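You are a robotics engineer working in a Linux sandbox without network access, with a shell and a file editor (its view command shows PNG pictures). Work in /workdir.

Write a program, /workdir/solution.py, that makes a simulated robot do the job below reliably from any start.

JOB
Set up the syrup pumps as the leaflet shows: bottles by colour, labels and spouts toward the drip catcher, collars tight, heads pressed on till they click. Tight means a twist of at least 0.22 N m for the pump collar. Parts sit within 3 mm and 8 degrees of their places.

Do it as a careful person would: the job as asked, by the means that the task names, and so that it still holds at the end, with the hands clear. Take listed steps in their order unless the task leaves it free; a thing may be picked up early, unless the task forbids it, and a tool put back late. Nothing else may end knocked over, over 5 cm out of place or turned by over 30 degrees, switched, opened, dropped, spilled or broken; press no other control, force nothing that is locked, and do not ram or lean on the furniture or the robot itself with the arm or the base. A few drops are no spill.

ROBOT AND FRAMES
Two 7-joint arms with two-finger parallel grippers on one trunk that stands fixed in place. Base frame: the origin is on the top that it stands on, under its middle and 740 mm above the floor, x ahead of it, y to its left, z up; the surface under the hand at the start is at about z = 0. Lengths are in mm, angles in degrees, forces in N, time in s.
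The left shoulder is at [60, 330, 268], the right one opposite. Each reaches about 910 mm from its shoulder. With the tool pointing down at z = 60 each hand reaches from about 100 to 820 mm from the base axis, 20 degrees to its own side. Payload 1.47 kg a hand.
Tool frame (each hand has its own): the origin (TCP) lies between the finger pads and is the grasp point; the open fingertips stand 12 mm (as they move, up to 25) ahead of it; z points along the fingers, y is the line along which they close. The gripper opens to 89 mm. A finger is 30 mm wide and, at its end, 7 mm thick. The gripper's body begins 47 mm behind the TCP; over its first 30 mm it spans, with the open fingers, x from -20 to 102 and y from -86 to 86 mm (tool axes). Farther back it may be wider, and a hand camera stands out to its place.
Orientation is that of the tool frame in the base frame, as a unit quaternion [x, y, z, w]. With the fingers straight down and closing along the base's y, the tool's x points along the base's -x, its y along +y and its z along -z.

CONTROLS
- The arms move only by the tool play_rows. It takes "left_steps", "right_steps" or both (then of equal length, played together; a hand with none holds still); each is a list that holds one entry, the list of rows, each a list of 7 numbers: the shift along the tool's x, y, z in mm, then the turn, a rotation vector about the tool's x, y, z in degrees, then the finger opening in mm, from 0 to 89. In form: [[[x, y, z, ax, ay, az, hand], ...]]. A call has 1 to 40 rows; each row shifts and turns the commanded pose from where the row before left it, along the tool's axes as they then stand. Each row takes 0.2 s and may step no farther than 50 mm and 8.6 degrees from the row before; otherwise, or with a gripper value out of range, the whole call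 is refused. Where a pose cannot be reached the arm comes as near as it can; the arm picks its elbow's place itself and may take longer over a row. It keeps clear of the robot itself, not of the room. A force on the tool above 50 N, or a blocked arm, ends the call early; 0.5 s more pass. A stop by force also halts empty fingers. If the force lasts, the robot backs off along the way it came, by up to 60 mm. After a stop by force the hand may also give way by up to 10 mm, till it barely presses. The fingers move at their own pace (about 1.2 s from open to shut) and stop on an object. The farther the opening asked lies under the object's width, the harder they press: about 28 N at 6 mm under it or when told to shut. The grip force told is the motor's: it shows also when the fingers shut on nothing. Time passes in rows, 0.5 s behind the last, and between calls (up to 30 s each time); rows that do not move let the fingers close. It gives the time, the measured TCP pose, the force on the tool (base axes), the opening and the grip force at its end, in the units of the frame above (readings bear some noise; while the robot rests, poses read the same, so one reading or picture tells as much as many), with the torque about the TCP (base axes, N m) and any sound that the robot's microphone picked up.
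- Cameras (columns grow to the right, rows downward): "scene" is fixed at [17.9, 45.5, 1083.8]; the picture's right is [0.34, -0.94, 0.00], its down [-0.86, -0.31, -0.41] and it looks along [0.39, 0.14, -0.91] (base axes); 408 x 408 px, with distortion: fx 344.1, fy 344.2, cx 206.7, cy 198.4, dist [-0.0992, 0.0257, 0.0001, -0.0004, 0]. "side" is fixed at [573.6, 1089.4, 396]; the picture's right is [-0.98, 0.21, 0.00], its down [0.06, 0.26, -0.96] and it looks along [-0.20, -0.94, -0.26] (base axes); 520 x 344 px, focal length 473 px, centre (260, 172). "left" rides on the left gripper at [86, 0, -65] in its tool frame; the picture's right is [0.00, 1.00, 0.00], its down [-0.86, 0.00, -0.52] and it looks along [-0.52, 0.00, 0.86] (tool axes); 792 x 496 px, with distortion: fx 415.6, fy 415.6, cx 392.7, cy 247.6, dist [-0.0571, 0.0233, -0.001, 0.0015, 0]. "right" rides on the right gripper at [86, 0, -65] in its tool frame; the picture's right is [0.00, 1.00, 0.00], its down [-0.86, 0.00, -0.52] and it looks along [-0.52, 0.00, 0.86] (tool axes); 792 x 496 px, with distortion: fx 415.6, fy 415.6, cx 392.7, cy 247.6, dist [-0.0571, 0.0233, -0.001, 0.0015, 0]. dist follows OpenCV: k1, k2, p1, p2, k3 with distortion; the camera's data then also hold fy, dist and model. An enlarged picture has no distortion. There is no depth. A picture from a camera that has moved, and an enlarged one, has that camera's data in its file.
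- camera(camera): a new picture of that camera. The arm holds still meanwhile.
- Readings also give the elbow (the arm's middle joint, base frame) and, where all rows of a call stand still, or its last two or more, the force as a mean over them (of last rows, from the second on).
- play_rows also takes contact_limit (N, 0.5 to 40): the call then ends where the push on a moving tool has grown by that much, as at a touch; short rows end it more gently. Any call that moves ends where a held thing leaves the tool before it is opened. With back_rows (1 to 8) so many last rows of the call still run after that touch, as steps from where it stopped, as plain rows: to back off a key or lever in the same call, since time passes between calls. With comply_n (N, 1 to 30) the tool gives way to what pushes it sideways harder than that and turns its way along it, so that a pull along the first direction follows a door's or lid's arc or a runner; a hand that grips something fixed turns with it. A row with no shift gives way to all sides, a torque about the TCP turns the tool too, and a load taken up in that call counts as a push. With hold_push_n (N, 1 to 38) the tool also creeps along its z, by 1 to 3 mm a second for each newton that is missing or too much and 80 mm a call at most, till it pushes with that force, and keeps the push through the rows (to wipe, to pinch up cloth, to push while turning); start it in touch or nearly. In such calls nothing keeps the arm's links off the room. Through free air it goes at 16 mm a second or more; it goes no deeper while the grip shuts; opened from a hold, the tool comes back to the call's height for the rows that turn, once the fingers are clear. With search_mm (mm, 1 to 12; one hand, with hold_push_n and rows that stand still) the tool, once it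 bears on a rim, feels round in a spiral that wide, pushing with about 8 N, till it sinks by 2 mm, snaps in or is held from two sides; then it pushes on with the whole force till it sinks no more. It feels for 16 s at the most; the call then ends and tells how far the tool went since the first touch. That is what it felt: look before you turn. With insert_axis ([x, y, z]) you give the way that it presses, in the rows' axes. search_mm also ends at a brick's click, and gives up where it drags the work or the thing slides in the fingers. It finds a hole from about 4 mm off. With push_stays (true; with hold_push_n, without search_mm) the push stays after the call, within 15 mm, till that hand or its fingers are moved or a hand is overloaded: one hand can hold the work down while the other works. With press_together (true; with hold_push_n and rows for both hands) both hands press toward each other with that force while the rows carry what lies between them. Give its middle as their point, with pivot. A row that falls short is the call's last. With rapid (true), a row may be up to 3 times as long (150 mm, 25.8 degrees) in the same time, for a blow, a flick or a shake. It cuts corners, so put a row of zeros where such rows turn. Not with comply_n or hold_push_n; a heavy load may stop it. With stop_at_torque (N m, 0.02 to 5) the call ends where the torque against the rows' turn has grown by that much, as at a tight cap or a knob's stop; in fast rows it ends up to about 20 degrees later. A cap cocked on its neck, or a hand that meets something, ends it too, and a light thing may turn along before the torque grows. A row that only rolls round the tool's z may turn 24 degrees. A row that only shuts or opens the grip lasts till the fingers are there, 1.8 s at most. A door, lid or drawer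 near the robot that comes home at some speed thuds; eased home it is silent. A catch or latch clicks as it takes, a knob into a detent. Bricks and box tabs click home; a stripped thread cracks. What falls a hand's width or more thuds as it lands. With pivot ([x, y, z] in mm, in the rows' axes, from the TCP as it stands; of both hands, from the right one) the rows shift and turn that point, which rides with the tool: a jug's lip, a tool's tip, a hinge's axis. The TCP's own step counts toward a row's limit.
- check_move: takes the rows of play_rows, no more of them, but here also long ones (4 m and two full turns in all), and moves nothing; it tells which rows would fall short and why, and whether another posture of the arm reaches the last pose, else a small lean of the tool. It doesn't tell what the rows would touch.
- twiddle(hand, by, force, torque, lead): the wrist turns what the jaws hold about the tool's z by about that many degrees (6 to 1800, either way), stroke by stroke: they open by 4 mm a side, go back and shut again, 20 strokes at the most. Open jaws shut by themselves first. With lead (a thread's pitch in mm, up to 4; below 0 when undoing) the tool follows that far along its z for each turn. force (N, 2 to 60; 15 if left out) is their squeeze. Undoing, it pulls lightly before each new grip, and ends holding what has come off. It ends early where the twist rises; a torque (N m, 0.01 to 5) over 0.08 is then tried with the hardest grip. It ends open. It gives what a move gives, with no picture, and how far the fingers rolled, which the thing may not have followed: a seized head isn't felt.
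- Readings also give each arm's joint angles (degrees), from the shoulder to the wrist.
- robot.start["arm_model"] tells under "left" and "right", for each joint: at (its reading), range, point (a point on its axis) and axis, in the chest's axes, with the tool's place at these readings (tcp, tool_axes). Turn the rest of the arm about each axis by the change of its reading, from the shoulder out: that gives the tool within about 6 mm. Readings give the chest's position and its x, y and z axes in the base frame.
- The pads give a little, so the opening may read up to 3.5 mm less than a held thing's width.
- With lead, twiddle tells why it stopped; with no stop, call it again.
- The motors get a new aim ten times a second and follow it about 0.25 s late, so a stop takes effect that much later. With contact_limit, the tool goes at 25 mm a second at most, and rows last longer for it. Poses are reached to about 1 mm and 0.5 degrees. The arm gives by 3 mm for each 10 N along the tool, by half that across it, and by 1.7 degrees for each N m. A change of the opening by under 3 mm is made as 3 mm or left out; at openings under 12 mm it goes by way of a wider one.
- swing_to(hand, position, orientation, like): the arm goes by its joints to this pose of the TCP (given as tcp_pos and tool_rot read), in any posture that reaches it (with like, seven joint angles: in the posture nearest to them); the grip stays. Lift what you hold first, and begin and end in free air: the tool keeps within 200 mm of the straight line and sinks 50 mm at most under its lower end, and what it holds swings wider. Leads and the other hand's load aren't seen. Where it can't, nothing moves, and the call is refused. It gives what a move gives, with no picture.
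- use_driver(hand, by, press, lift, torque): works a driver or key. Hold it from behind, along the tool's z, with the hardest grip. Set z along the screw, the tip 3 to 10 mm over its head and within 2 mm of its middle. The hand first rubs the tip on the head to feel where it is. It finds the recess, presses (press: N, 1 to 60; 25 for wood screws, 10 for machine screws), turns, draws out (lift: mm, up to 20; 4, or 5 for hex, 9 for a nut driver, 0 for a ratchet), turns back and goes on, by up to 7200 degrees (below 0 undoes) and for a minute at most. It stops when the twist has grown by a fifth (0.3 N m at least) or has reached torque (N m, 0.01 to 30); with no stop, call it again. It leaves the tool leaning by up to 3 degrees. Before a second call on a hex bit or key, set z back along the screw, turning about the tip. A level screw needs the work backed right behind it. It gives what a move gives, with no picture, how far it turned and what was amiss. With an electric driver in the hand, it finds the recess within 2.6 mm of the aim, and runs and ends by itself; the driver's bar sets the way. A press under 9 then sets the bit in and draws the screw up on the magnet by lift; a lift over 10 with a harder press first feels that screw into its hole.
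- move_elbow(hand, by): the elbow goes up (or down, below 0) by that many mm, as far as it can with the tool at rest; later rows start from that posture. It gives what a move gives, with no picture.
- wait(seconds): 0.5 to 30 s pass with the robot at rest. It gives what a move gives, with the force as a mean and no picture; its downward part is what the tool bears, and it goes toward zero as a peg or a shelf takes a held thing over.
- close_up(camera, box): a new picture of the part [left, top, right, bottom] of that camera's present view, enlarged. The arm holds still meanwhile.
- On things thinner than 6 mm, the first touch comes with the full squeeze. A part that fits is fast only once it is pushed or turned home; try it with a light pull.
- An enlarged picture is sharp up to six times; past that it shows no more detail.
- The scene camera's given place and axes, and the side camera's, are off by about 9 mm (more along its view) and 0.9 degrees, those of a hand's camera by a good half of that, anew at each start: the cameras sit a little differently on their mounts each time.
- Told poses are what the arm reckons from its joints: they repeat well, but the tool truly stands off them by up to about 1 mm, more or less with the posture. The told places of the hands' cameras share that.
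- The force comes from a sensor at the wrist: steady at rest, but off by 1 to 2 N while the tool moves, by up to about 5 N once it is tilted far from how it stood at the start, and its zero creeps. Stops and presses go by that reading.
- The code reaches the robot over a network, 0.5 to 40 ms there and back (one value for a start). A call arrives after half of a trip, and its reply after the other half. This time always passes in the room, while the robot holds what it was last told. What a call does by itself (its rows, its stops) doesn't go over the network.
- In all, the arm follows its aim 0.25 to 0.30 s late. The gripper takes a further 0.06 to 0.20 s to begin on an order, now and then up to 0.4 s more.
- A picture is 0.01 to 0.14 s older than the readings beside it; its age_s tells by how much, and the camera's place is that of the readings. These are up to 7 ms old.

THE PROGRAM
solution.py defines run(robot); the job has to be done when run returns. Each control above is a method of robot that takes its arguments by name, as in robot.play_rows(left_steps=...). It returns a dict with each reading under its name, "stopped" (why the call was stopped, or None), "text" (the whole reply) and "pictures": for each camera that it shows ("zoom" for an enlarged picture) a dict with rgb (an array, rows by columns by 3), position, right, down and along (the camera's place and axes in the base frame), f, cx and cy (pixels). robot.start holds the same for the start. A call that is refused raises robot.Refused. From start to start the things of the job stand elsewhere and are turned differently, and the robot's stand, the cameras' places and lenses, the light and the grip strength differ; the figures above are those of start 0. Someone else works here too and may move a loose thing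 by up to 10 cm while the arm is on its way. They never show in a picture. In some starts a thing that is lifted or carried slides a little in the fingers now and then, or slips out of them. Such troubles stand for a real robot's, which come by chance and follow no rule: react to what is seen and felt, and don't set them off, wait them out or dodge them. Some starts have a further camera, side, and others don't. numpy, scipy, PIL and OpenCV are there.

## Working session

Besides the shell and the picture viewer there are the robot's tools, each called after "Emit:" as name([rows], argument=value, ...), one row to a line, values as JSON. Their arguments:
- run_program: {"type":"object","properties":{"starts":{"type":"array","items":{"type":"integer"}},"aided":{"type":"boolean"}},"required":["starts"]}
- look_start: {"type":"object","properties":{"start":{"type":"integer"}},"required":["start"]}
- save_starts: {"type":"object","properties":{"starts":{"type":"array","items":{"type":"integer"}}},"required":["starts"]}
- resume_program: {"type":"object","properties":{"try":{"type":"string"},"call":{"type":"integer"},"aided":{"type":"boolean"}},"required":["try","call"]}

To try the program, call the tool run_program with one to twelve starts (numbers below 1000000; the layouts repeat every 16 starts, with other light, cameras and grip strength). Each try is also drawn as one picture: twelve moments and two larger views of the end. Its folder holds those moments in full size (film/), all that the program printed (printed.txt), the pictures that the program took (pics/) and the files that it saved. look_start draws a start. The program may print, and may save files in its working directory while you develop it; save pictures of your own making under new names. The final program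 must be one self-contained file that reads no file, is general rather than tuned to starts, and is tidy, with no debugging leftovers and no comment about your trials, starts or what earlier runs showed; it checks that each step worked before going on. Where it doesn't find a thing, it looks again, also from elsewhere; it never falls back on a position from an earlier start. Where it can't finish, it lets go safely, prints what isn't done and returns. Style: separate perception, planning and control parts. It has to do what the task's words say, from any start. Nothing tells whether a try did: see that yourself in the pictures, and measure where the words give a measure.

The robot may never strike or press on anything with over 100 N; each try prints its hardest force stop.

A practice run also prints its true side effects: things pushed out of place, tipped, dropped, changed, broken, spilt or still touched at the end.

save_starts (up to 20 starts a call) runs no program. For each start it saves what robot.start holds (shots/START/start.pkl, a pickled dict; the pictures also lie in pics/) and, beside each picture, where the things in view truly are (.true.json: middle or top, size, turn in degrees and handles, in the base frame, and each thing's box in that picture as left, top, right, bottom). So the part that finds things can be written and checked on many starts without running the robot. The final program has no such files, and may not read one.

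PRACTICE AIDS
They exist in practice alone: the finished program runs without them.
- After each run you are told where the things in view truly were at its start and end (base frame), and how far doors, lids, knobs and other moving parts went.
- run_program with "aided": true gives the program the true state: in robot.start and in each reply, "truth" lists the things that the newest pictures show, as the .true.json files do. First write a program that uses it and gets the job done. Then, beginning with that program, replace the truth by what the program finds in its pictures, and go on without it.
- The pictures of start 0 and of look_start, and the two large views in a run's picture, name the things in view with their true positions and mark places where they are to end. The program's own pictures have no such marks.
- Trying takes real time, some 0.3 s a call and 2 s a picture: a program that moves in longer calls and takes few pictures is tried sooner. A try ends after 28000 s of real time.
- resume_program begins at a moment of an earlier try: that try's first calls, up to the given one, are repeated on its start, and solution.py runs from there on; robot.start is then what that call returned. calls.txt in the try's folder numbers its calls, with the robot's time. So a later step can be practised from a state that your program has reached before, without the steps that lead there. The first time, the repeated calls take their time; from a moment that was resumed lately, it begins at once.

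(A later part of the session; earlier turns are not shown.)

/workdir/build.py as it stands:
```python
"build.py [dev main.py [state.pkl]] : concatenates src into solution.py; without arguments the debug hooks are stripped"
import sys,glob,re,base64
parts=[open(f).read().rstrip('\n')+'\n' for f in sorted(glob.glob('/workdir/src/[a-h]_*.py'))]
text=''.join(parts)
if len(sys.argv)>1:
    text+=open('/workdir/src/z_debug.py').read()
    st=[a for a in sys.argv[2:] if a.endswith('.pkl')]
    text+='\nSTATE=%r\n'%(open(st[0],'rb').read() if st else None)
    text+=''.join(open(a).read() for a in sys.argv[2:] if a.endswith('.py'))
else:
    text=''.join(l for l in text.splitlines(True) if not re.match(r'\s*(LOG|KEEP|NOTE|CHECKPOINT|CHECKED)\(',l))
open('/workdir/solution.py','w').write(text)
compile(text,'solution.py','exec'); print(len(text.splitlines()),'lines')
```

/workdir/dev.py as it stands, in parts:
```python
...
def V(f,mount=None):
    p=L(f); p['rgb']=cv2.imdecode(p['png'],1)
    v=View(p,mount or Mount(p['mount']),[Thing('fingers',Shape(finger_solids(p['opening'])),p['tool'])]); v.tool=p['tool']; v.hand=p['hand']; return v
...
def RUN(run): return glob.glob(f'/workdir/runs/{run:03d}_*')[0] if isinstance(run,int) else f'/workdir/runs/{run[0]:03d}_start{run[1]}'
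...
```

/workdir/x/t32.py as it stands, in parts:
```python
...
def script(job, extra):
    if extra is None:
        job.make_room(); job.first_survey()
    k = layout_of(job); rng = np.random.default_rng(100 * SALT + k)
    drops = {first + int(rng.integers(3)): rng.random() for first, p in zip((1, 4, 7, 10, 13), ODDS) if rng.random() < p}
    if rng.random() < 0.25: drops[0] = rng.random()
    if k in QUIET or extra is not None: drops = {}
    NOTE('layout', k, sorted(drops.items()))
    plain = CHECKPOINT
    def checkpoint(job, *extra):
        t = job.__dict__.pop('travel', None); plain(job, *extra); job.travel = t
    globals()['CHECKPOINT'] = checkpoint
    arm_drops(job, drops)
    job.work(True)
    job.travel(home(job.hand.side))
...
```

```bash
cd /workdir; sed -i 's/^SALT, ODDS, QUIET = .*/SALT, ODDS, QUIET = 3, (0.0, 0.15, 0.7, 0.7, 1.0), ()/; s/if rng.random() < 0.25: drops\[0\]/if rng.random() < 0.0: drops[0]/' x/t32.py; python3 build.py dev x/t32.py
```

```text
2789 lines
```

Emit:
run_program(starts=[64,65,66,67,68,69,70,71], aided=true)

```text
start 64: the program ran to its end; ended at 3039 s after 1164 calls; force stops 0; side effects: none; picture: runs/033_start64/film.png
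truly, at the start (base frame, mm): syrup caddy middle [282.0, 255.0, 17.0], turned -29.0 degrees; drip catcher middle [350.0, -138.0, 9.0], turned -109.0 degrees; syrup bottle middle [450.0, 520.0, 64.0], turned 22.0 degrees; pump body middle [703.0, 416.0, 99.0], turned -158.0 degrees; pump spring middle [469.0, 153.0, 12.0], turned 165.0 degrees; syrup bottle middle [547.0, 492.0, 64.0], turned -101.0 degrees; pump body middle [642.0, 392.0, 99.0], turned -158.0 degrees; pump spring middle [380.0, 71.0, 12.0], turned 176.0 degrees; syrup bottle middle [325.0, 447.0, 64.0], turned -58.0 degrees; pump body middle [582.0, 368.0, 99.0], turned -158.0 degrees; pump spring middle [202.0, 125.0, 12.0], turned 64.0 degrees; pump collar middle [119.0, 165.0, 10.0], turned 163.0 degrees; pump collar middle [157.0, 84.0, 10.0], turned 109.0 degrees; pump collar middle [171.0, -63.0, 10.0], turned 52.0 degrees; pump head middle [290.0, 27.0, 14.0], turned -122.0 degrees; pump head middle [234.0, -92.0, 14.0], turned 136.0 degrees
truly, at the end (base frame, mm): syrup caddy middle [282.0, 255.0, 17.0], turned -29.0 degrees; drip catcher middle [264.0, 221.0, 17.0], turned -29.0 degrees; syrup bottle middle [223.0, 325.0, 74.0], turned -28.0 degrees; pump body middle [374.0, 243.0, 109.0], turned -162.0 degrees; pump spring middle [469.0, 153.0, 12.0], turned 165.0 degrees; syrup bottle middle [298.0, 284.0, 74.0], turned -28.0 degrees; pump body middle [298.0, 283.0, 108.0], turned -180.0 degrees; pump spring middle [380.0, 71.0, 12.0], turned 176.0 degrees; syrup bottle middle [373.0, 243.0, 74.0], turned -29.0 degrees; pump body middle [223.0, 324.0, 108.0], turned -162.0 degrees; pump spring middle [202.0, 125.0, 12.0], turned 64.0 degrees; pump collar middle [300.0, 200.0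, 35.0], turned -66.0 degrees; pump collar middle [223.0, 325.0, 135.0], turned 147.0 degrees; pump collar middle [298.0, 284.0, 135.0], turned 98.0 degrees; pump head middle [290.0, 27.0, 14.0], turned -122.0 degrees; pump head middle [234.0, -92.0, 14.0], turned 136.0 degrees
Setback: injected drop.
Setback: no collar is to be seen within reach.
Setback: no collar is to be seen within reach.
Setback: no collar is to be seen within reach.
Setback: no collar is to be seen within reach.

start 65: the program ran to its end; ended at 4900 s after 1826 calls; force stops 0; side effects: syrup collar1 on the floor; picture: runs/033_start65/film.png
truly, at the start (base frame, mm): syrup caddy middle [424.0, 93.0, 17.0], turned -140.0 degrees; drip catcher middle [290.0, -148.0, 9.0], turned -135.0 degrees; syrup bottle middle [526.0, 479.0, 64.0], turned -120.0 degrees; pump body middle [642.0, 428.0, 99.0], turned -129.0 degrees; pump spring middle [270.0, 115.0, 12.0], turned 139.0 degrees; syrup bottle middle [611.0, 563.0, 64.0], turned 20.0 degrees; pump body middle [601.0, 377.0, 99.0], turned -129.0 degrees; pump spring middle [276.0, -40.0, 12.0], turned 57.0 degrees; syrup bottle middle [445.0, 427.0, 64.0], turned 68.0 degrees; pump body middle [560.0, 327.0, 99.0], turned -129.0 degrees; pump spring middle [441.0, -144.0, 12.0], turned -102.0 degrees; pump collar middle [197.0, 182.0, 10.0], turned -103.0 degrees; pump collar middle [40.0, 98.0, 10.0], turned -147.0 degrees; pump collar middle [78.0, -70.0, 10.0], turned 97.0 degrees; pump head middle [204.0, 25.0, 14.0], turned -136.0 degrees; pump head middle [217.0, -97.0, 14.0], turned -160.0 degrees
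truly, at the end (base frame, mm): syrup caddy middle [424.0, 93.0, 17.0], turned -140.0 degrees; drip catcher middle [400.0, 123.0, 17.0], turned -140.0 degrees; syrup bottle middle [510.0, 122.0, 74.0], turned -138.0 degrees; pump body middle [445.0, 68.0, 108.0], turned -166.0 degrees; pump spring middle [270.0, 115.0, 12.0], turned 139.0 degrees; syrup bottle middle [445.0, 68.0, 74.0], turned -139.0 degrees; pump body middle [380.0, 14.0, 109.0], turned 174.0 degrees; pump spring middle [276.0, -40.0, 12.0], turned 57.0 degrees; syrup bottle middle [380.0, 14.0, 74.0], turned -141.0 degrees; pump body middle [510.0, 123.0, 108.0], turned -154.0 degrees; pump spring middle [441.0, -144.0, 12.0], turned -102.0 degrees; pump collar middle [121.0, 3489.0, -721.0], turned -144.0 degrees; pump collar middle [510.0, 122.0, 135.0], turned -89.0 degrees; pump collar middle [445.0, 68.0, 135.0], turned -152.0 degrees; pump head middle [204.0, 25.0, 14.0], turned -136.0 degrees; pump head middle [217.0, -97.0, 14.0], turned -160.0 degrees
Setback: the body is not where it was.
Setback: injected drop.
Setback: no collar is to be seen within reach.
Setback: no collar is to be seen within reach.
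Setback: no collar is to be seen within reach.
Setback: no collar is to be seen within reach.
Setback: no collar is to be seen within reach.

start 66: the program ran to its end; ended at 1524 s after 672 calls; force stops 0; side effects: none; picture: runs/033_start66/film.png
truly, at the start (base frame, mm): syrup caddy middle [219.0, 241.0, 17.0], turned -123.0 degrees; drip catcher middle [255.0, -184.0, 9.0], turned -135.0 degrees; syrup bottle middle [380.0, 426.0, 64.0], turned -163.0 degrees; pump body middle [690.0, 282.0, 99.0], turned -149.0 degrees; pump spring middle [397.0, 0.0, 12.0], turned -7.0 degrees; syrup bottle middle [288.0, 499.0, 64.0], turned -95.0 degrees; pump body middle [634.0, 249.0, 99.0], turned -149.0 degrees; pump spring middle [129.0, 70.0, 12.0], turned -123.0 degrees; syrup bottle middle [393.0, 135.0, 64.0], turned -131.0 degrees; pump body middle [578.0, 216.0, 99.0], turned -149.0 degrees; pump spring middle [317.0, 16.0, 12.0], turned 115.0 degrees; pump collar middle [345.0, 67.0, 10.0], turned 28.0 degrees; pump collar middle [103.0, 7.0, 10.0], turned 37.0 degrees; pump collar middle [58.0, -113.0, 10.0], turned -155.0 degrees; pump head middle [249.0, -76.0, 14.0], turned -112.0 degrees; pump head middle [154.0, -106.0, 14.0], turned -130.0 degrees
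truly, at the end (base frame, mm): syrup caddy middle [219.0, 241.0, 17.0], turned -123.0 degrees; drip catcher middle [188.0, 263.0, 17.0], turned -123.0 degrees; syrup bottle middle [293.0, 295.0, 74.0], turned -122.0 degrees; pump body middle [200.0, 152.0, 108.0], turned 166.0 degrees; pump spring middle [246.0, 223.0, 157.0], turned 5.0 degrees; syrup bottle middle [246.0, 223.0, 74.0], turned -122.0 degrees; pump body middle [293.0, 295.0, 108.0], turned -154.0 degrees; pump spring middle [200.0, 152.0, 157.0], turned -23.0 degrees; syrup bottle middle [200.0, 152.0, 74.0], turned -121.0 degrees; pump body middle [246.0, 223.0, 108.0], turned -167.0 degrees; pump spring middle [292.0, 295.0, 157.0], turned 156.0 degrees; pump collar middle [246.0, 223.0, 135.0], turned 25.0 degrees; pump collar middle [200.0, 152.0, 135.0], turned -8.0 degrees; pump collar middle [293.0, 295.0, 135.0], turned -76.0 degrees; pump head middle [323.0, -45.0, 10.0], turned 44.0 degrees; pump head middle [154.0, -106.0, 14.0], turned -130.0 degrees
Setback: injected drop.
Setback: the fingers did not close on the head.
Setback: injected drop.
Setback: the head is not where it was.

start 67: the program ran to its end; ended at 1541 s after 678 calls; force stops 0; side effects: none; picture: runs/033_start67/film.png
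truly, at the start (base frame, mm): syrup caddy middle [444.0, 181.0, 17.0], turned -156.0 degrees; drip catcher middle [325.0, -113.0, 9.0], turned -135.0 degrees; syrup bottle middle [410.0, 453.0, 64.0], turned -5.0 degrees; pump body middle [719.0, 392.0, 99.0], turned -137.0 degrees; pump spring middle [186.0, 228.0, 12.0], turned 21.0 degrees; syrup bottle middle [715.0, 598.0, 64.0], turned -125.0 degrees; pump body middle [671.0, 348.0, 99.0], turned -137.0 degrees; syrup bottle middle [509.0, 386.0, 64.0], turned -48.0 degrees; pump body middle [623.0, 304.0, 99.0], turned -137.0 degrees; pump spring middle [35.0, 163.0, 12.0], turned -126.0 degrees; pump collar middle [195.0, 127.0, 10.0], turned 101.0 degrees; pump collar middle [100.0, 133.0, 10.0], turned -39.0 degrees; pump collar middle [116.0, 55.0, 10.0], turned -85.0 degrees; pump head middle [282.0, 43.0, 14.0], turned -151.0 degrees; pump head middle [204.0, -38.0, 14.0], turned -170.0 degrees; pump head middle [175.0, -193.0, 14.0], turned 20.0 degrees
truly, at the end (base frame, mm): syrup caddy middle [444.0, 181.0, 17.0], turned -156.0 degrees; drip catcher middle [428.0, 216.0, 17.0], turned -156.0 degrees; syrup bottle middle [536.0, 186.0, 74.0], turned -156.0 degrees; pump body middle [379.0, 117.0, 108.0], turned -171.0 degrees; pump spring middle [536.0, 186.0, 157.0], turned 27.0 degrees; syrup bottle middle [458.0, 151.0, 74.0], turned -156.0 degrees; pump body middle [535.0, 185.0, 108.0], turned -158.0 degrees; syrup bottle middle [379.0, 117.0, 74.0], turned -155.0 degrees; pump body middle [457.0, 151.0, 108.0], turned -154.0 degrees; pump spring middle [380.0, 118.0, 157.0], turned 2.0 degrees; pump collar middle [458.0, 151.0, 135.0], turned 130.0 degrees; pump collar middle [379.0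, 117.0, 135.0], turned 6.0 degrees; pump collar middle [536.0, 186.0, 135.0], turned -41.0 degrees; pump head middle [527.0, 204.0, 184.0], turned -156.0 degrees; pump head middle [449.0, 169.0, 184.0], turned -156.0 degrees; pump head middle [371.0, 136.0, 184.0], turned -156.0 degrees
Setback: injected drop.
Setback: injected drop.

start 68: the program ran to its end; ended at 664 s after 324 calls; force stops 0; side effects: none; picture: runs/033_start68/film.png
truly, at the start (base frame, mm): syrup caddy middle [365.0, 234.0, 17.0], turned -5.0 degrees; drip catcher middle [343.0, -111.0, 9.0], turned -132.0 degrees; syrup bottle middle [551.0, 471.0, 64.0], turned 52.0 degrees; pump body middle [732.0, 355.0, 99.0], turned -122.0 degrees; pump spring middle [517.0, 80.0, 12.0], turned -77.0 degrees; syrup bottle middle [751.0, 533.0, 64.0], turned -53.0 degrees; pump body middle [698.0, 300.0, 99.0], turned -122.0 degrees; pump spring middle [237.0, -129.0, 12.0], turned 163.0 degrees; syrup bottle middle [427.0, 457.0, 64.0], turned 115.0 degrees; pump body middle [663.0, 245.0, 99.0], turned -122.0 degrees; pump spring middle [141.0, 184.0, 12.0], turned -125.0 degrees; pump collar middle [221.0, 94.0, 10.0], turned -103.0 degrees; pump collar middle [80.0, 136.0, 10.0], turned -22.0 degrees; pump collar middle [144.0, -62.0, 10.0], turned 42.0 degrees; pump head middle [318.0, 2.0, 14.0], turned -137.0 degrees; pump head middle [213.0, -8.0, 14.0], turned -61.0 degrees
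truly, at the end (base frame, mm): syrup caddy middle [365.0, 234.0, 17.0], turned -5.0 degrees; drip catcher middle [363.0, 196.0, 17.0], turned 175.0 degrees; syrup bottle middle [283.0, 273.0, 74.0], turned -5.0 degrees; pump body middle [452.0, 259.0, 109.0], turned -142.0 degrees; pump spring middle [517.0, 80.0, 12.0], turned -77.0 degrees; syrup bottle middle [367.0, 267.0, 74.0], turned -5.0 degrees; pump body middle [282.0, 272.0, 109.0], turned -137.0 degrees; pump spring middle [237.0, -129.0, 12.0], turned 163.0 degrees; syrup bottle middle [452.0, 259.0, 74.0], turned -4.0 degrees; pump body middle [366.0, 266.0, 109.0], turned -128.0 degrees; pump spring middle [141.0, 184.0, 12.0], turned -125.0 degrees; pump collar middle [349.0, -101.0, 18.0], turned 0.0 degrees; pump collar middle [80.0, 136.0, 10.0], turned -22.0 degrees; pump collar middle [144.0, -62.0, 10.0], turned 42.0 degrees; pump head middle [318.0, 2.0, 14.0], turned -137.0 degrees; pump head middle [213.0, -8.0, 14.0], turned -61.0 degrees
Setback: injected drop.

start 69: the program ran to its end; ended at 851 s after 343 calls; force stops 0; side effects: none; picture: runs/033_start69/film.png
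truly, at the start (base frame, mm): syrup caddy middle [394.0, 207.0, 17.0], turned -138.0 degrees; drip catcher middle [295.0, -147.0, 9.0], turned 41.0 degrees; syrup bottle middle [593.0, 452.0, 64.0], turned 49.0 degrees; pump body middle [716.0, 374.0, 99.0], turned -127.0 degrees; pump spring middle [266.0, 321.0, 12.0], turned -26.0 degrees; syrup bottle middle [559.0, 532.0, 64.0], turned 62.0 degrees; pump body middle [677.0, 322.0, 99.0], turned -127.0 degrees; pump spring middle [521.0, 133.0, 12.0], turned -51.0 degrees; syrup bottle middle [446.0, 448.0, 64.0], turned -93.0 degrees; pump body middle [639.0, 270.0, 99.0], turned -127.0 degrees; pump spring middle [257.0, 59.0, 12.0], turned 178.0 degrees; pump collar middle [155.0, 251.0, 10.0], turned 133.0 degrees; pump collar middle [182.0, 139.0, 10.0], turned -21.0 degrees; pump collar middle [22.0, 101.0, 10.0], turned -103.0 degrees; pump head middle [387.0, -5.0, 14.0], turned 80.0 degrees; pump head middle [240.0, -37.0, 14.0], turned -174.0 degrees
truly, at the end (base frame, mm): syrup caddy middle [394.0, 207.0, 17.0], turned -138.0 degrees; drip catcher middle [368.0, 235.0, 17.0], turned 42.0 degrees; syrup bottle middle [479.0, 240.0, 74.0], turned -138.0 degrees; pump body middle [353.0, 126.0, 109.0], turned -164.0 degrees; pump spring middle [266.0, 321.0, 12.0], turned -26.0 degrees; syrup bottle middle [416.0, 183.0, 74.0], turned -137.0 degrees; pump body middle [480.0, 240.0, 109.0], turned -139.0 degrees; pump spring middle [521.0, 133.0, 12.0], turned -51.0 degrees; syrup bottle middle [353.0, 126.0, 74.0], turned -138.0 degrees; pump body middle [415.0, 182.0, 108.0], turned -139.0 degrees; pump spring middle [257.0, 59.0, 12.0], turned 178.0 degrees; pump collar middle [155.0, 251.0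, 10.0], turned 133.0 degrees; pump collar middle [416.0, 183.0, 135.0], turned 17.0 degrees; pump collar middle [62.0, 60.0, 10.0], turned -165.0 degrees; pump head middle [387.0, -5.0, 14.0], turned 80.0 degrees; pump head middle [240.0, -37.0, 14.0], turned -174.0 degrees
Setback: injected drop.

start 70: the program ran to its end; ended at 1390 s after 546 calls; force stops 0; side effects: none; picture: runs/033_start70/film.png
truly, at the start (base frame, mm): syrup caddy middle [382.0, 278.0, 17.0], turned -49.0 degrees; drip catcher middle [346.0, -102.0, 9.0], turned -123.0 degrees; syrup bottle middle [612.0, 557.0, 64.0], turned 169.0 degrees; pump body middle [748.0, 387.0, 99.0], turned -124.0 degrees; pump spring middle [185.0, 134.0, 12.0], turned 60.0 degrees; syrup bottle middle [818.0, 474.0, 64.0], turned 177.0 degrees; pump body middle [711.0, 334.0, 99.0], turned -124.0 degrees; pump spring middle [502.0, 28.0, 12.0], turned 88.0 degrees; syrup bottle middle [494.0, 361.0, 64.0], turned 69.0 degrees; pump body middle [675.0, 280.0, 99.0], turned -124.0 degrees; pump spring middle [189.0, 224.0, 12.0], turned 79.0 degrees; pump collar middle [303.0, 47.0, 10.0], turned -128.0 degrees; pump collar middle [101.0, 72.0, 10.0], turned 35.0 degrees; pump collar middle [158.0, 34.0, 10.0], turned 152.0 degrees; pump head middle [279.0, -28.0, 14.0], turned -130.0 degrees; pump head middle [201.0, -56.0, 14.0], turned 116.0 degrees
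truly, at the end (base frame, mm): syrup caddy middle [381.0, 277.0, 17.0], turned -50.0 degrees; drip catcher middle [352.0, 253.0, 17.0], turned -50.0 degrees; syrup bottle middle [352.0, 363.0, 74.0], turned -48.0 degrees; pump body middle [461.0, 233.0, 109.0], turned -137.0 degrees; pump spring middle [185.0, 134.0, 12.0], turned 60.0 degrees; syrup bottle middle [406.0, 297.0, 74.0], turned -50.0 degrees; pump body middle [352.0, 362.0, 108.0], turned -66.0 degrees; pump spring middle [504.0, 25.0, 12.0], turned 89.0 degrees; syrup bottle middle [460.0, 233.0, 74.0], turned -50.0 degrees; pump body middle [406.0, 297.0, 108.0], turned -125.0 degrees; pump spring middle [189.0, 224.0, 12.0], turned 79.0 degrees; pump collar middle [406.0, 297.0, 135.0], turned -100.0 degrees; pump collar middle [403.0, 0.0, 19.0], turned 180.0 degrees; pump collar middle [352.0, 363.0, 135.0], turned -135.0 degrees; pump head middle [279.0, -28.0, 14.0], turned -130.0 degrees; pump head middle [201.0, -56.0, 14.0], turned 116.0 degrees
Setback: the left arm was stopped (stopped in row 15 (left hand): the held thing left the tool).
Setback: the fingers did not close on the collar.
Setback: injected drop.

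start 71: the program ran to its end; ended at 2495 s after 1131 calls; force stops 0; side effects: none; picture: runs/033_start71/film.png
truly, at the start (base frame, mm): syrup caddy middle [380.0, 199.0, 17.0], turned -119.0 degrees; drip catcher middle [359.0, -91.0, 9.0], turned -127.0 degrees; syrup bottle middle [572.0, 399.0, 64.0], turned 52.0 degrees; pump body middle [751.0, 353.0, 99.0], turned -139.0 degrees; pump spring middle [551.0, 297.0, 12.0], turned -28.0 degrees; syrup bottle middle [504.0, 529.0, 64.0], turned 109.0 degrees; pump body middle [702.0, 310.0, 99.0], turned -139.0 degrees; pump spring middle [596.0, 212.0, 12.0], turned -100.0 degrees; syrup bottle middle [458.0, 430.0, 64.0], turned 51.0 degrees; pump body middle [653.0, 268.0, 99.0], turned -139.0 degrees; pump spring middle [158.0, 258.0, 12.0], turned 157.0 degrees; pump collar middle [108.0, 149.0, 10.0], turned -60.0 degrees; pump collar middle [151.0, -2.0, 10.0], turned 2.0 degrees; pump collar middle [167.0, -170.0, 10.0], turned -176.0 degrees; pump head middle [311.0, 2.0, 14.0], turned -140.0 degrees; pump head middle [219.0, 70.0, 14.0], turned -162.0 degrees
truly, at the end (base frame, mm): syrup caddy middle [379.0, 200.0, 17.0], turned -119.0 degrees; drip catcher middle [346.0, 219.0, 17.0], turned -119.0 degrees; syrup bottle middle [450.0, 258.0, 74.0], turned -119.0 degrees; pump body middle [366.0, 109.0, 108.0], turned 178.0 degrees; pump spring middle [408.0, 184.0, 157.0], turned -42.0 degrees; syrup bottle middle [408.0, 184.0, 74.0], turned -119.0 degrees; pump body middle [450.0, 258.0, 108.0], turned -150.0 degrees; pump spring middle [450.0, 259.0, 157.0], turned -101.0 degrees; syrup bottle middle [366.0, 109.0, 74.0], turned -119.0 degrees; pump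 body middle [408.0, 184.0, 108.0], turned -156.0 degrees; pump spring middle [346.0, 205.0, 37.0], turned 124.0 degrees; pump collar middle [366.0, 109.0, 135.0], turned -33.0 degrees; pump collar middle [408.0, 184.0, 135.0], turned 39.0 degrees; pump collar middle [450.0, 258.0, 135.0], turned -131.0 degrees; pump head middle [311.0, 2.0, 14.0], turned -140.0 degrees; pump head middle [222.0, 69.0, 14.0], turned -172.0 degrees
Setback: injected drop.
Setback: injected drop.
Setback: no spring is to be seen within reach.
Setback: no spring is to be seen within reach.
Setback: no spring is to be seen within reach.
Setback: no spring is to be seen within reach.
```

```bash
cd /workdir; for s in 68 69 70; do echo "=== $s"; awk '/DROPPED/{f=1} f' runs/033_start$s/log.txt | grep -E "SETBACK|DROPPED|plan |not possible|holes|examined|END|in hand|sight|novelties" | cut -c1-250 | head -44; done
```

```text
=== 68
  v231 DROPPED collar 2 [281.61 136.98  67.83]
  v231 SETBACK injected drop
  v280 novelties (([239.09 106.36   0.  ] 0.57) ([784.33 270.26   0.  ] 0.34) ([852.83 266.3    0.  ] 0.34) ([735.55 273.09   0.  ] 0.34) ([480.81 181.91   0.  ] 0.22) ([1073.58 -395.66    0.  ] 0.20) ([1038.47 -367.9     0.  ] 0.19))
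  v289 examined [239.09 106.36   0.  ] True 3 ((collar [[234.5  111.38  19.6 ] yaw -72.04 tilt 180.0 share 0.92 n 451]))
  v290 plan <collar [234. 111.  20.] -72 tilt 180 ax -28> left t60 l150 [  6.  11. -11.] pick s30 r123 rel s60 r124 [350. -90.  18.] None 42.88
  v293 sight collar [[234.97 111.6   19.6 ] yaw -72.05 tilt 180.0 share 0.94 n 149] [-0.06 -0.52 -0.   -0.    0.    0.01]
  v293 holes ([[234.97 111.6   19.6 ] yaw -72.05 tilt 180.0 share 0.00 n 0] [[234.97 111.6    0.  ] yaw -72.05 tilt 0.0 share 0.03 n 36])
  v298 in hand collar [[233.89 111.44  60.06] yaw -72.06 tilt 179.8 share 0.83 n 150] [-0.13  0.05 -0.3  -0.01  0.16  0.  ] (((235.00 111.00 50.00) -37.00 180 (40.00 60.00)))
  v301 in hand collar [[348.97 -90.13  91.53] yaw 0.02 tilt 89.9 share 0.83 n 150] [ 0.37  0.01 -0.2   0.01  0.03 -0.01] (((350.00 -101.00 92.00) 0.00 90 (71.00 112.00)))
  v309 plan <collar [350. -90.  18.] -0 tilt 90 ax -90> left t60 l60 [ 6. 10. 27.] pick s30 r153 rel s60 r180 [ 350. -175.    0.] None 15.97
  v313 sight collar [[348.51 -91.67  18.5 ] yaw 0.69 tilt 90.0 share 0.67 n 145] [-1.29  0.74  1.47  0.34  0.6   0.  ]
  v313 holes ([[348.51 -91.67  18.5 ] yaw 0.69 tilt 90.0 share 0.08 n 36] [[ 348.75 -111.26   18.5 ] yaw 0.69 tilt 90.0 share 0.00 n 0])
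  v314 plan <collar [ 349. -111.   18.] 1 tilt 90 ax 91> left t-60 l60 [  7. -13.  27.] pick s30 r316 rel s60 r180 [ 350. -175.    0.] None 21.10
  v317 sight collar [[ 349.09 -111.18   18.5 ] yaw -0.29 tilt 90.0 share 0.71 n 146] [ 0.3   0.17  0.08 -0.49  0.84  0.  ]
  v317 holes ([[ 349.09 -111.18   18.5 ] yaw -0.29 tilt 90.0 share 0.03 n 36] [[349.19 -91.58  18.5 ] yaw -0.29 tilt 90.0 share 0.00 n 0])
  v318 plan <collar [349. -92.  18.] -0 tilt 90 ax -90> left t60 l60 [ 6. 10. 27.] pick s30 r153 rel s60 r180 [ 350. -175.    0.] None 16.01
  v321 sight collar [[348.67 -91.67  18.5 ] yaw 0.79 tilt 90.0 share 0.68 n 145] [-0.45  0.26  0.1   0.54  0.94  0.  ]
  v321 holes ([[348.67 -91.67  18.5 ] yaw 0.79 tilt 90.0 share 0.11 n 36] [[ 348.94 -111.27   18.5 ] yaw 0.79 tilt 90.0 share 0.00 n 0])
  v324 END ((put in (collar 1)) (put in (collar 0))) 9
=== 69
  v267 DROPPED collar 1 [ 22.57 102.33 128.44]
  v267 SETBACK injected drop
  v316 novelties (([75.08 64.52  0.  ] 0.53) ([757.14 292.06   0.  ] 0.34) ([816.44 307.69   0.  ] 0.34) ([703.22 277.84   0.  ] 0.34) ([381.4  159.67   0.  ] 0.28) ([650.82 412.4    0.  ] 0.27) ([447.8  212.08   0.  ] 0.21))
  v325 examined [75.08 64.52  0.  ] True 3 ((collar [[61.82 60.97 19.6 ] yaw 166.53 tilt 180.0 share 0.83 n 430]))
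  v326 plan <collar [62. 61. 20.] 167 tilt 180 ax 84> left t-30 l150 [-11.   6. -11.] pick s30 r77 rel s30 r52 [150.  50.  20.] None 150.63
  v329 sight collar [[61.45 60.4  19.6 ] yaw 166.48 tilt 180.0 share 0.97 n 118] [ 0.22 -0.65 -0.    0.    0.    0.05]
  v329 holes ([[61.45 60.4  19.6 ] yaw 166.48 tilt 180.0 share 0.00 n 0] [[61.45 60.4  -0.  ] yaw 166.48 tilt 0.0 share 0.56 n 36])
  v330 plan <collar [61. 60. -0.] 166> left t30 l24 [-6. -4. 28.] None 29.52
  v333 sight collar [[62.48 60.85 -0.  ] yaw 166.48 tilt 0.0 share 0.60 n 145] [-0.89 -0.69 -0.    0.   -0.    0.  ]
  v333 holes ([[62.48 60.85 -0.  ] yaw 166.48 tilt 0.0 share 0.06 n 36] [[62.48 60.85 19.6 ] yaw 166.48 tilt 180.0 share 0.00 n 0])
  v334 plan <collar [62. 61. 20.] 166 tilt 180 ax 105> left t-30 l150 [-11.   6. -11.] pick s30 r76 rel s30 r52 [150.  50.  20.] None 149.52
  v337 sight collar [[61.88 60.4  19.6 ] yaw 166.44 tilt 180.0 share 0.97 n 117] [ 0.48 -0.58 -0.    0.    0.    0.04]
  v337 holes ([[61.88 60.4  19.6 ] yaw 166.44 tilt 180.0 share 0.00 n 0] [[61.88 60.4  -0.  ] yaw 166.44 tilt 0.0 share 0.67 n 36])
  v338 plan <collar [62. 60. -0.] 166> left t30 l24 [-6. -4. 28.] None 29.00
  v341 sight collar [[62.78 60.64 -0.  ] yaw 166.44 tilt 0.0 share 0.61 n 145] [-0.82 -0.45 -0.   -0.   -0.    0.  ]
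  v341 holes ([[62.78 60.64 -0.  ] yaw 166.44 tilt 0.0 share 0.00 n 36] [[62.78 60.64 19.6 ] yaw 166.44 tilt 180.0 share 0.00 n 0])
  v343 END ((put in (collar 0)) (put in (collar 2))) 8
=== 70
  v458 DROPPED collar 19 [421.07 182.51 176.45]
  v458 SETBACK injected drop
  v507 novelties (([493.61  67.17   0.  ] 0.56) ([810.35 393.31   0.  ] 0.37) ([845.78 396.9    0.  ] 0.37) ([771.81 389.4    0.  ] 0.37) ([435.03 271.23   0.  ] 0.29) ([381.39 335.57   0.  ] 0.26) ([771.95 281.67   0.  ] 0.25) ([828.74 324.69   0.  
  v516 examined [493.61  67.17   0.  ] True 3 ((collar [[484.6   51.55  18.5 ] yaw -157.59 tilt 90.0 share 0.87 n 429]))
  v517 plan <collar [485.  52.  18.] -158 tilt 90 ax 23> left t90 l90 [-18.   0.  10.] pick s0 r145 rel s15 r51 [400.  10.  18.] None 29.07
  v520 sight collar [[484.74  51.76  18.5 ] yaw -155.70 tilt 90.0 share 0.97 n 106] [-0.    0.14  0.22 -0.02 -0.   -0.  ]
  v520 holes ([[484.74  51.76  18.5 ] yaw -155.70 tilt 90.0 share 0.00 n 0] [[502.84  59.29  18.5 ] yaw -155.70 tilt 90.0 share 0.00 n 0])
  v525 in hand collar [[486.03  51.25  59.62] yaw 42.49 tilt 89.8 share 0.73 n 107] [ 0.6  -0.03 -0.01 -0.01  0.   -0.01] (((494.00 54.00 59.00) -67.00 90 (33.00 85.00)))
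  v528 in hand collar [[399.35  10.07  58.27] yaw 0.28 tilt 90.1 share 0.78 n 107] [-0.    0.04 -0.08 -0.03  0.    0.04] (((399.00 0.00 58.00) 180.00 90 (32.00 84.00)))
  v533 plan <collar [400.  10.  18.] -0 tilt 90 ax -90> left t165 l60 [-11.   3.  27.] pick s30 r144 rel s60 r178 [400.   0.   0.] None 14.54
  v536 sight collar [[403.26  10.57  18.5 ] yaw 0.57 tilt 90.0 share 0.72 n 145] [ 0.84  3.15 -0.77 -0.55  0.15  0.  ]
  v536 holes ([[403.26  10.57  18.5 ] yaw 0.57 tilt 90.0 share 0.06 n 36] [[403.45  -9.03  18.5 ] yaw 0.57 tilt 90.0 share 0.00 n 0])
  v537 plan <collar [403.  -9.  18.] 1 tilt 90 ax 91> left t-165 l60 [-14.  -4.  27.] pick s30 r299 rel s60 r178 [400.   0.   0.] None 21.96
  v540 sight collar [[402.62  -8.78  18.5 ] yaw 0.03 tilt 90.0 share 0.72 n 146] [-0.21  0.8   0.26  0.52  0.14  0.  ]
  v540 holes ([[402.62  -8.78  18.5 ] yaw 0.03 tilt 90.0 share 0.19 n 36] [[402.62  10.82  18.5 ] yaw 0.03 tilt 90.0 share 0.00 n 0])
  v541 plan <collar [403.  11.  18.] 0 tilt 90 ax -90> left t165 l60 [-11.   3.  27.] pick s30 r144 rel s60 r178 [400.   0.   0.] None 14.55
  v544 sight collar [[403.54  10.28  18.5 ] yaw 0.32 tilt 90.0 share 0.73 n 146] [ 0.24  0.89  0.55 -0.29  0.08  0.  ]
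  v544 holes ([[403.54  10.28  18.5 ] yaw 0.32 tilt 90.0 share 0.14 n 36] [[403.65  -9.32  18.5 ] yaw 0.32 tilt 90.0 share 0.00 n 0])
  v546 END ((put in (collar 2)) (put in (spring 1))) 7
```

```bash
cd /workdir; cat dev.py | head -60; sed -n '/^class Outline/,/^class Fitter/p' src/c_vision.py; grep -n "^class Ring" -A22 src/b_models.py
```

```text
"offline helpers: loads the source parts into one namespace"
import glob,pickle,time,sys
def NOTE(*a): print(*[x.round(2) if hasattr(x,'round') else x for x in a])
for f in sorted(glob.glob('/workdir/src/[a-h]_*.py')): exec(compile(open(f).read(),f,'exec'))
from mont import mont
def L(f): return pickle.load(open(f,'rb'))
def draw(view,things,others=(),gamma=.7):
    im=(255*(view.rgb[...,::-1]/255)**gamma).astype(np.uint8).copy()
    for t in things:
        o=Outline(view,t,[x for x in others if x is not t])
        if not len(o): continue
        off,cl=o.nearest_edges(max(1.2,.5*o.scale))
        for u,c in zip(o.pixels,cl): cv2.circle(im,tuple((u*16).astype(int)),16,(0,255,255) if c>CLEAR_EDGE else (255,0,255),-1,cv2.LINE_AA,4)
    return im
def show(m): return f'{m.pose[:3,3].round(2)} yaw {yaw_of(m.pose):.2f} tilt {tilt_of(m.pose):.2f} share {m.share:.2f} n {m.count}'
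def V(f,mount=None):
    p=L(f); p['rgb']=cv2.imdecode(p['png'],1)
    v=View(p,mount or Mount(p['mount']),[Thing('fingers',Shape(finger_solids(p['opening'])),p['tool'])]); v.tool=p['tool']; v.hand=p['hand']; return v
def pics(run,nums,cols=2,scale=1.,gamma=.8):
    d=RUN(run); ims=[]
    for n in nums:
        im=(255*(V(f'{d}/v{n:03d}.pkl').rgb[...,::-1]/255)**gamma).astype(np.uint8).copy(); cv2.putText(im,str(n),(5,28),0,1,(0,255,255),2); ims.append(im)
    mont(ims,'/workdir/v/m.png',cols,scale)

def RUN(run): return glob.glob(f'/workdir/runs/{run:03d}_*')[0] if isinstance(run,int) else f'/workdir/runs/{run[0]:03d}_start{run[1]}'
def nums(run): return sorted(int(f.split('/v')[-1][:-4]) for f in glob.glob(RUN(run)+'/v*.pkl'))
np.set_printoptions(precision=1,suppress=True,linewidth=200)
def load(st,r=None):
    r=r or (19 if st in (0,2,9,13) else 20)
    run=(r,st); ns=nums(run); d=RUN(run)
    txt=[l for l in open(d+'/log.txt') if 'calibrated' in l][0]; err=np.array(txt.split('[')[1].split(']')[0].split(),float)
    m=Mount(err); return [V(f'{d}/v{n:03d}.pkl',m) for n in ns],L(d+'/truth.pkl')
class Outline:
    """The visible edge samples of a thing in one view, and what the picture shows across them."""

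    def __init__(self, view, thing, others=()):
        edges = thing.shape.edges(mapped(inverse(thing.pose), view.eye))
        edges = edges[view.sees(mapped(thing.pose, edges[:, :3]), [thing, *others])]
        self.view, self.local, self.signs = view, edges[:, :3], edges[:, 6]
        points, outward = mapped(thing.pose, self.local), edges[:, 3:6] @ thing.pose[:3, :3].T
        self.pixels = view.project(points)
        along = unit(view.project(points + 0.1 * unit(np.cross(outward, view.eye - points))) - self.pixels)
        across = (view.project(points + 0.1 * outward) - self.pixels) * 10
        self.normals = unit(across - along * np.sum(across * along, 1, keepdims=True))
        self.scale = view.focal[0] / length(view.eye - thing.middle)

    def __len__(self):
        return len(self.local)

    def offsets(self, pose):
        """How far the samples move across their edges, in pixels, if the thing is at this pose."""
        return np.sum((self.view.project(mapped(pose, self.local)) - self.pixels) * self.normals, axis=1)

    def profiles(self, reach):
        """Offsets out to the reach, and how clear an edge (0 to 1) each sample has at each."""
        step = max(0.5, reach / 80)
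        blur = max(1.0, step, min(0.2 * self.scale, 1.6)) / step
        count, spare = int(np.ceil(reach / step)), int(5 * blur)
        offsets = np.arange(-count - spare, count + spare + 1) * step
        along = self.normals[:, ::-1] * [1, -1] * np.clip(0.35 * self.scale, 0.7, 2.0)
        pixels = (self.pixels[:, None, None] + offsets[:, None, None] * self.normals[:, None, None]
                  + np.arange(-2, 3)[:, None] * along[:, None, None])
        tones = read_pixels(self.view.tones, pixels).mean(2)
        slope = ndimage.gaussian_filter1d(tones, blur, axis=1, order=1) * blur * 2.5
        contrast = np.sqrt(np.mean(slope ** 2, axis=2))
        contrast *= slope.sum(2) * self.signs[:, None] >= 0
        contrast = np.maximum(contrast - 0.7 * ndimage.gaussian_filter1d(contrast, 4 * blur, axis=1), 0)
        clear = contrast / (contrast + 6) * self.view.holds(pixels[:, :, 2], 1)
        return offsets[spare:-spare], clear[:, spare:-spare]

    def nearest_edges(self, reach):
        """For each sample, the offset of the clearest edge within the reach, and how clear it is."""
        offsets, clear = self.profiles(reach + 1)
        peaks = (clear[:, 1:-1] >= clear[:, :-2]) & (clear[:, 1:-1] > clear[:, 2:])
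        liking = peaks * clear[:, 1:-1] * (1 - 0.35 * (offsets[1:-1] / (reach + 1)) ** 2)
        rows, best = np.arange(len(self)), liking.argmax(1) + 1
        before, here, after = (clear[rows, best + side] / (1 - clear[rows, best + side]) for side in (-1, 0, 1))
        part = 0.5 * (before - after) / np.minimum(before - 2 * here + after, -1e-6)
        found = liking.max(1) > 0
        return np.where(found, offsets[best] + part * (offsets[1] - offsets[0]), 0), clear[rows, best] * found


@dataclass
class Match:
    """Where a thing was found, the share of its edge samples that show there, and their number."""
    pose: np.ndarray
    share: float
    count: int

    def good(self, share=0.55, count=20):
        return self.share >= share and self.count >= count


SCATTER = 2 * qmc.Sobol(6, seed=0).random(8192) - 1
CLEAR_EDGE = 0.3


class Fitter:
37:class Ring:
38-    """A level circle that shows on a surface."""
39-
40-    def __init__(self, radius, z, sign=0, count=36):
41-        self.outward, self.sign = spokes(count), sign
42-        self.points = self.outward * radius + UP * z
43-
44-    def edges(self, eye):
45-        across = unit(np.cross(np.cross(UP, self.outward), eye - self.points))
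46-        side = np.sign(np.sum(across * self.outward, axis=1))
47-        return samples(self.points, across * side[:, None], self.sign)
48-
49-
50-def frame(xs, ys, z, sign=0, step=6.0):
51-    """The four lines of a level rectangle: low y, high y, low x, high x."""
52-    lines = [Line((xs[0] + 2, y, z), (xs[1] - 2, y, z), (0, out, 0), sign, step)
53-             for y, out in zip(ys, (-1, 1))]
54-    return lines + [Line((x, ys[0] + 2, z), (x, ys[1] - 2, z), (out, 0, 0), sign, min(step, 5.0))
55-                    for x, out in zip(xs, (-1, 1))]
56-
57-
58-class Block:
59-    """A box with rounded edges."""
```

```bash
cd /workdir/x; OMP_NUM_THREADS=1 python3 - <<'EOF'
from cp import *
ims=[]
for st,n in ((68,293),(68,313),(68,317),(69,329),(69,333),(70,520),(70,536),(70,540),(70,528)):
    v=V(f'{RUN((33,st))}/v{n:03d}.pkl'); im=cv2.resize(v.rgb,None,fx=400/max(v.rgb.shape[:2]),fy=400/max(v.rgb.shape[:2]),interpolation=cv2.INTER_AREA)
    c=np.zeros((400,400,3),np.uint8); c[:im.shape[0],:im.shape[1]]=im; cv2.putText(c,f'{st} {n}',(5,20),0,.6,(255,0,0),2); ims.append(c)
cv2.imwrite('/workdir/v/c1.png',np.vstack([np.hstack(ims[i:i+3]) for i in (0,3,6)])[...,::-1])
EOF
```

```text
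(no output)
```

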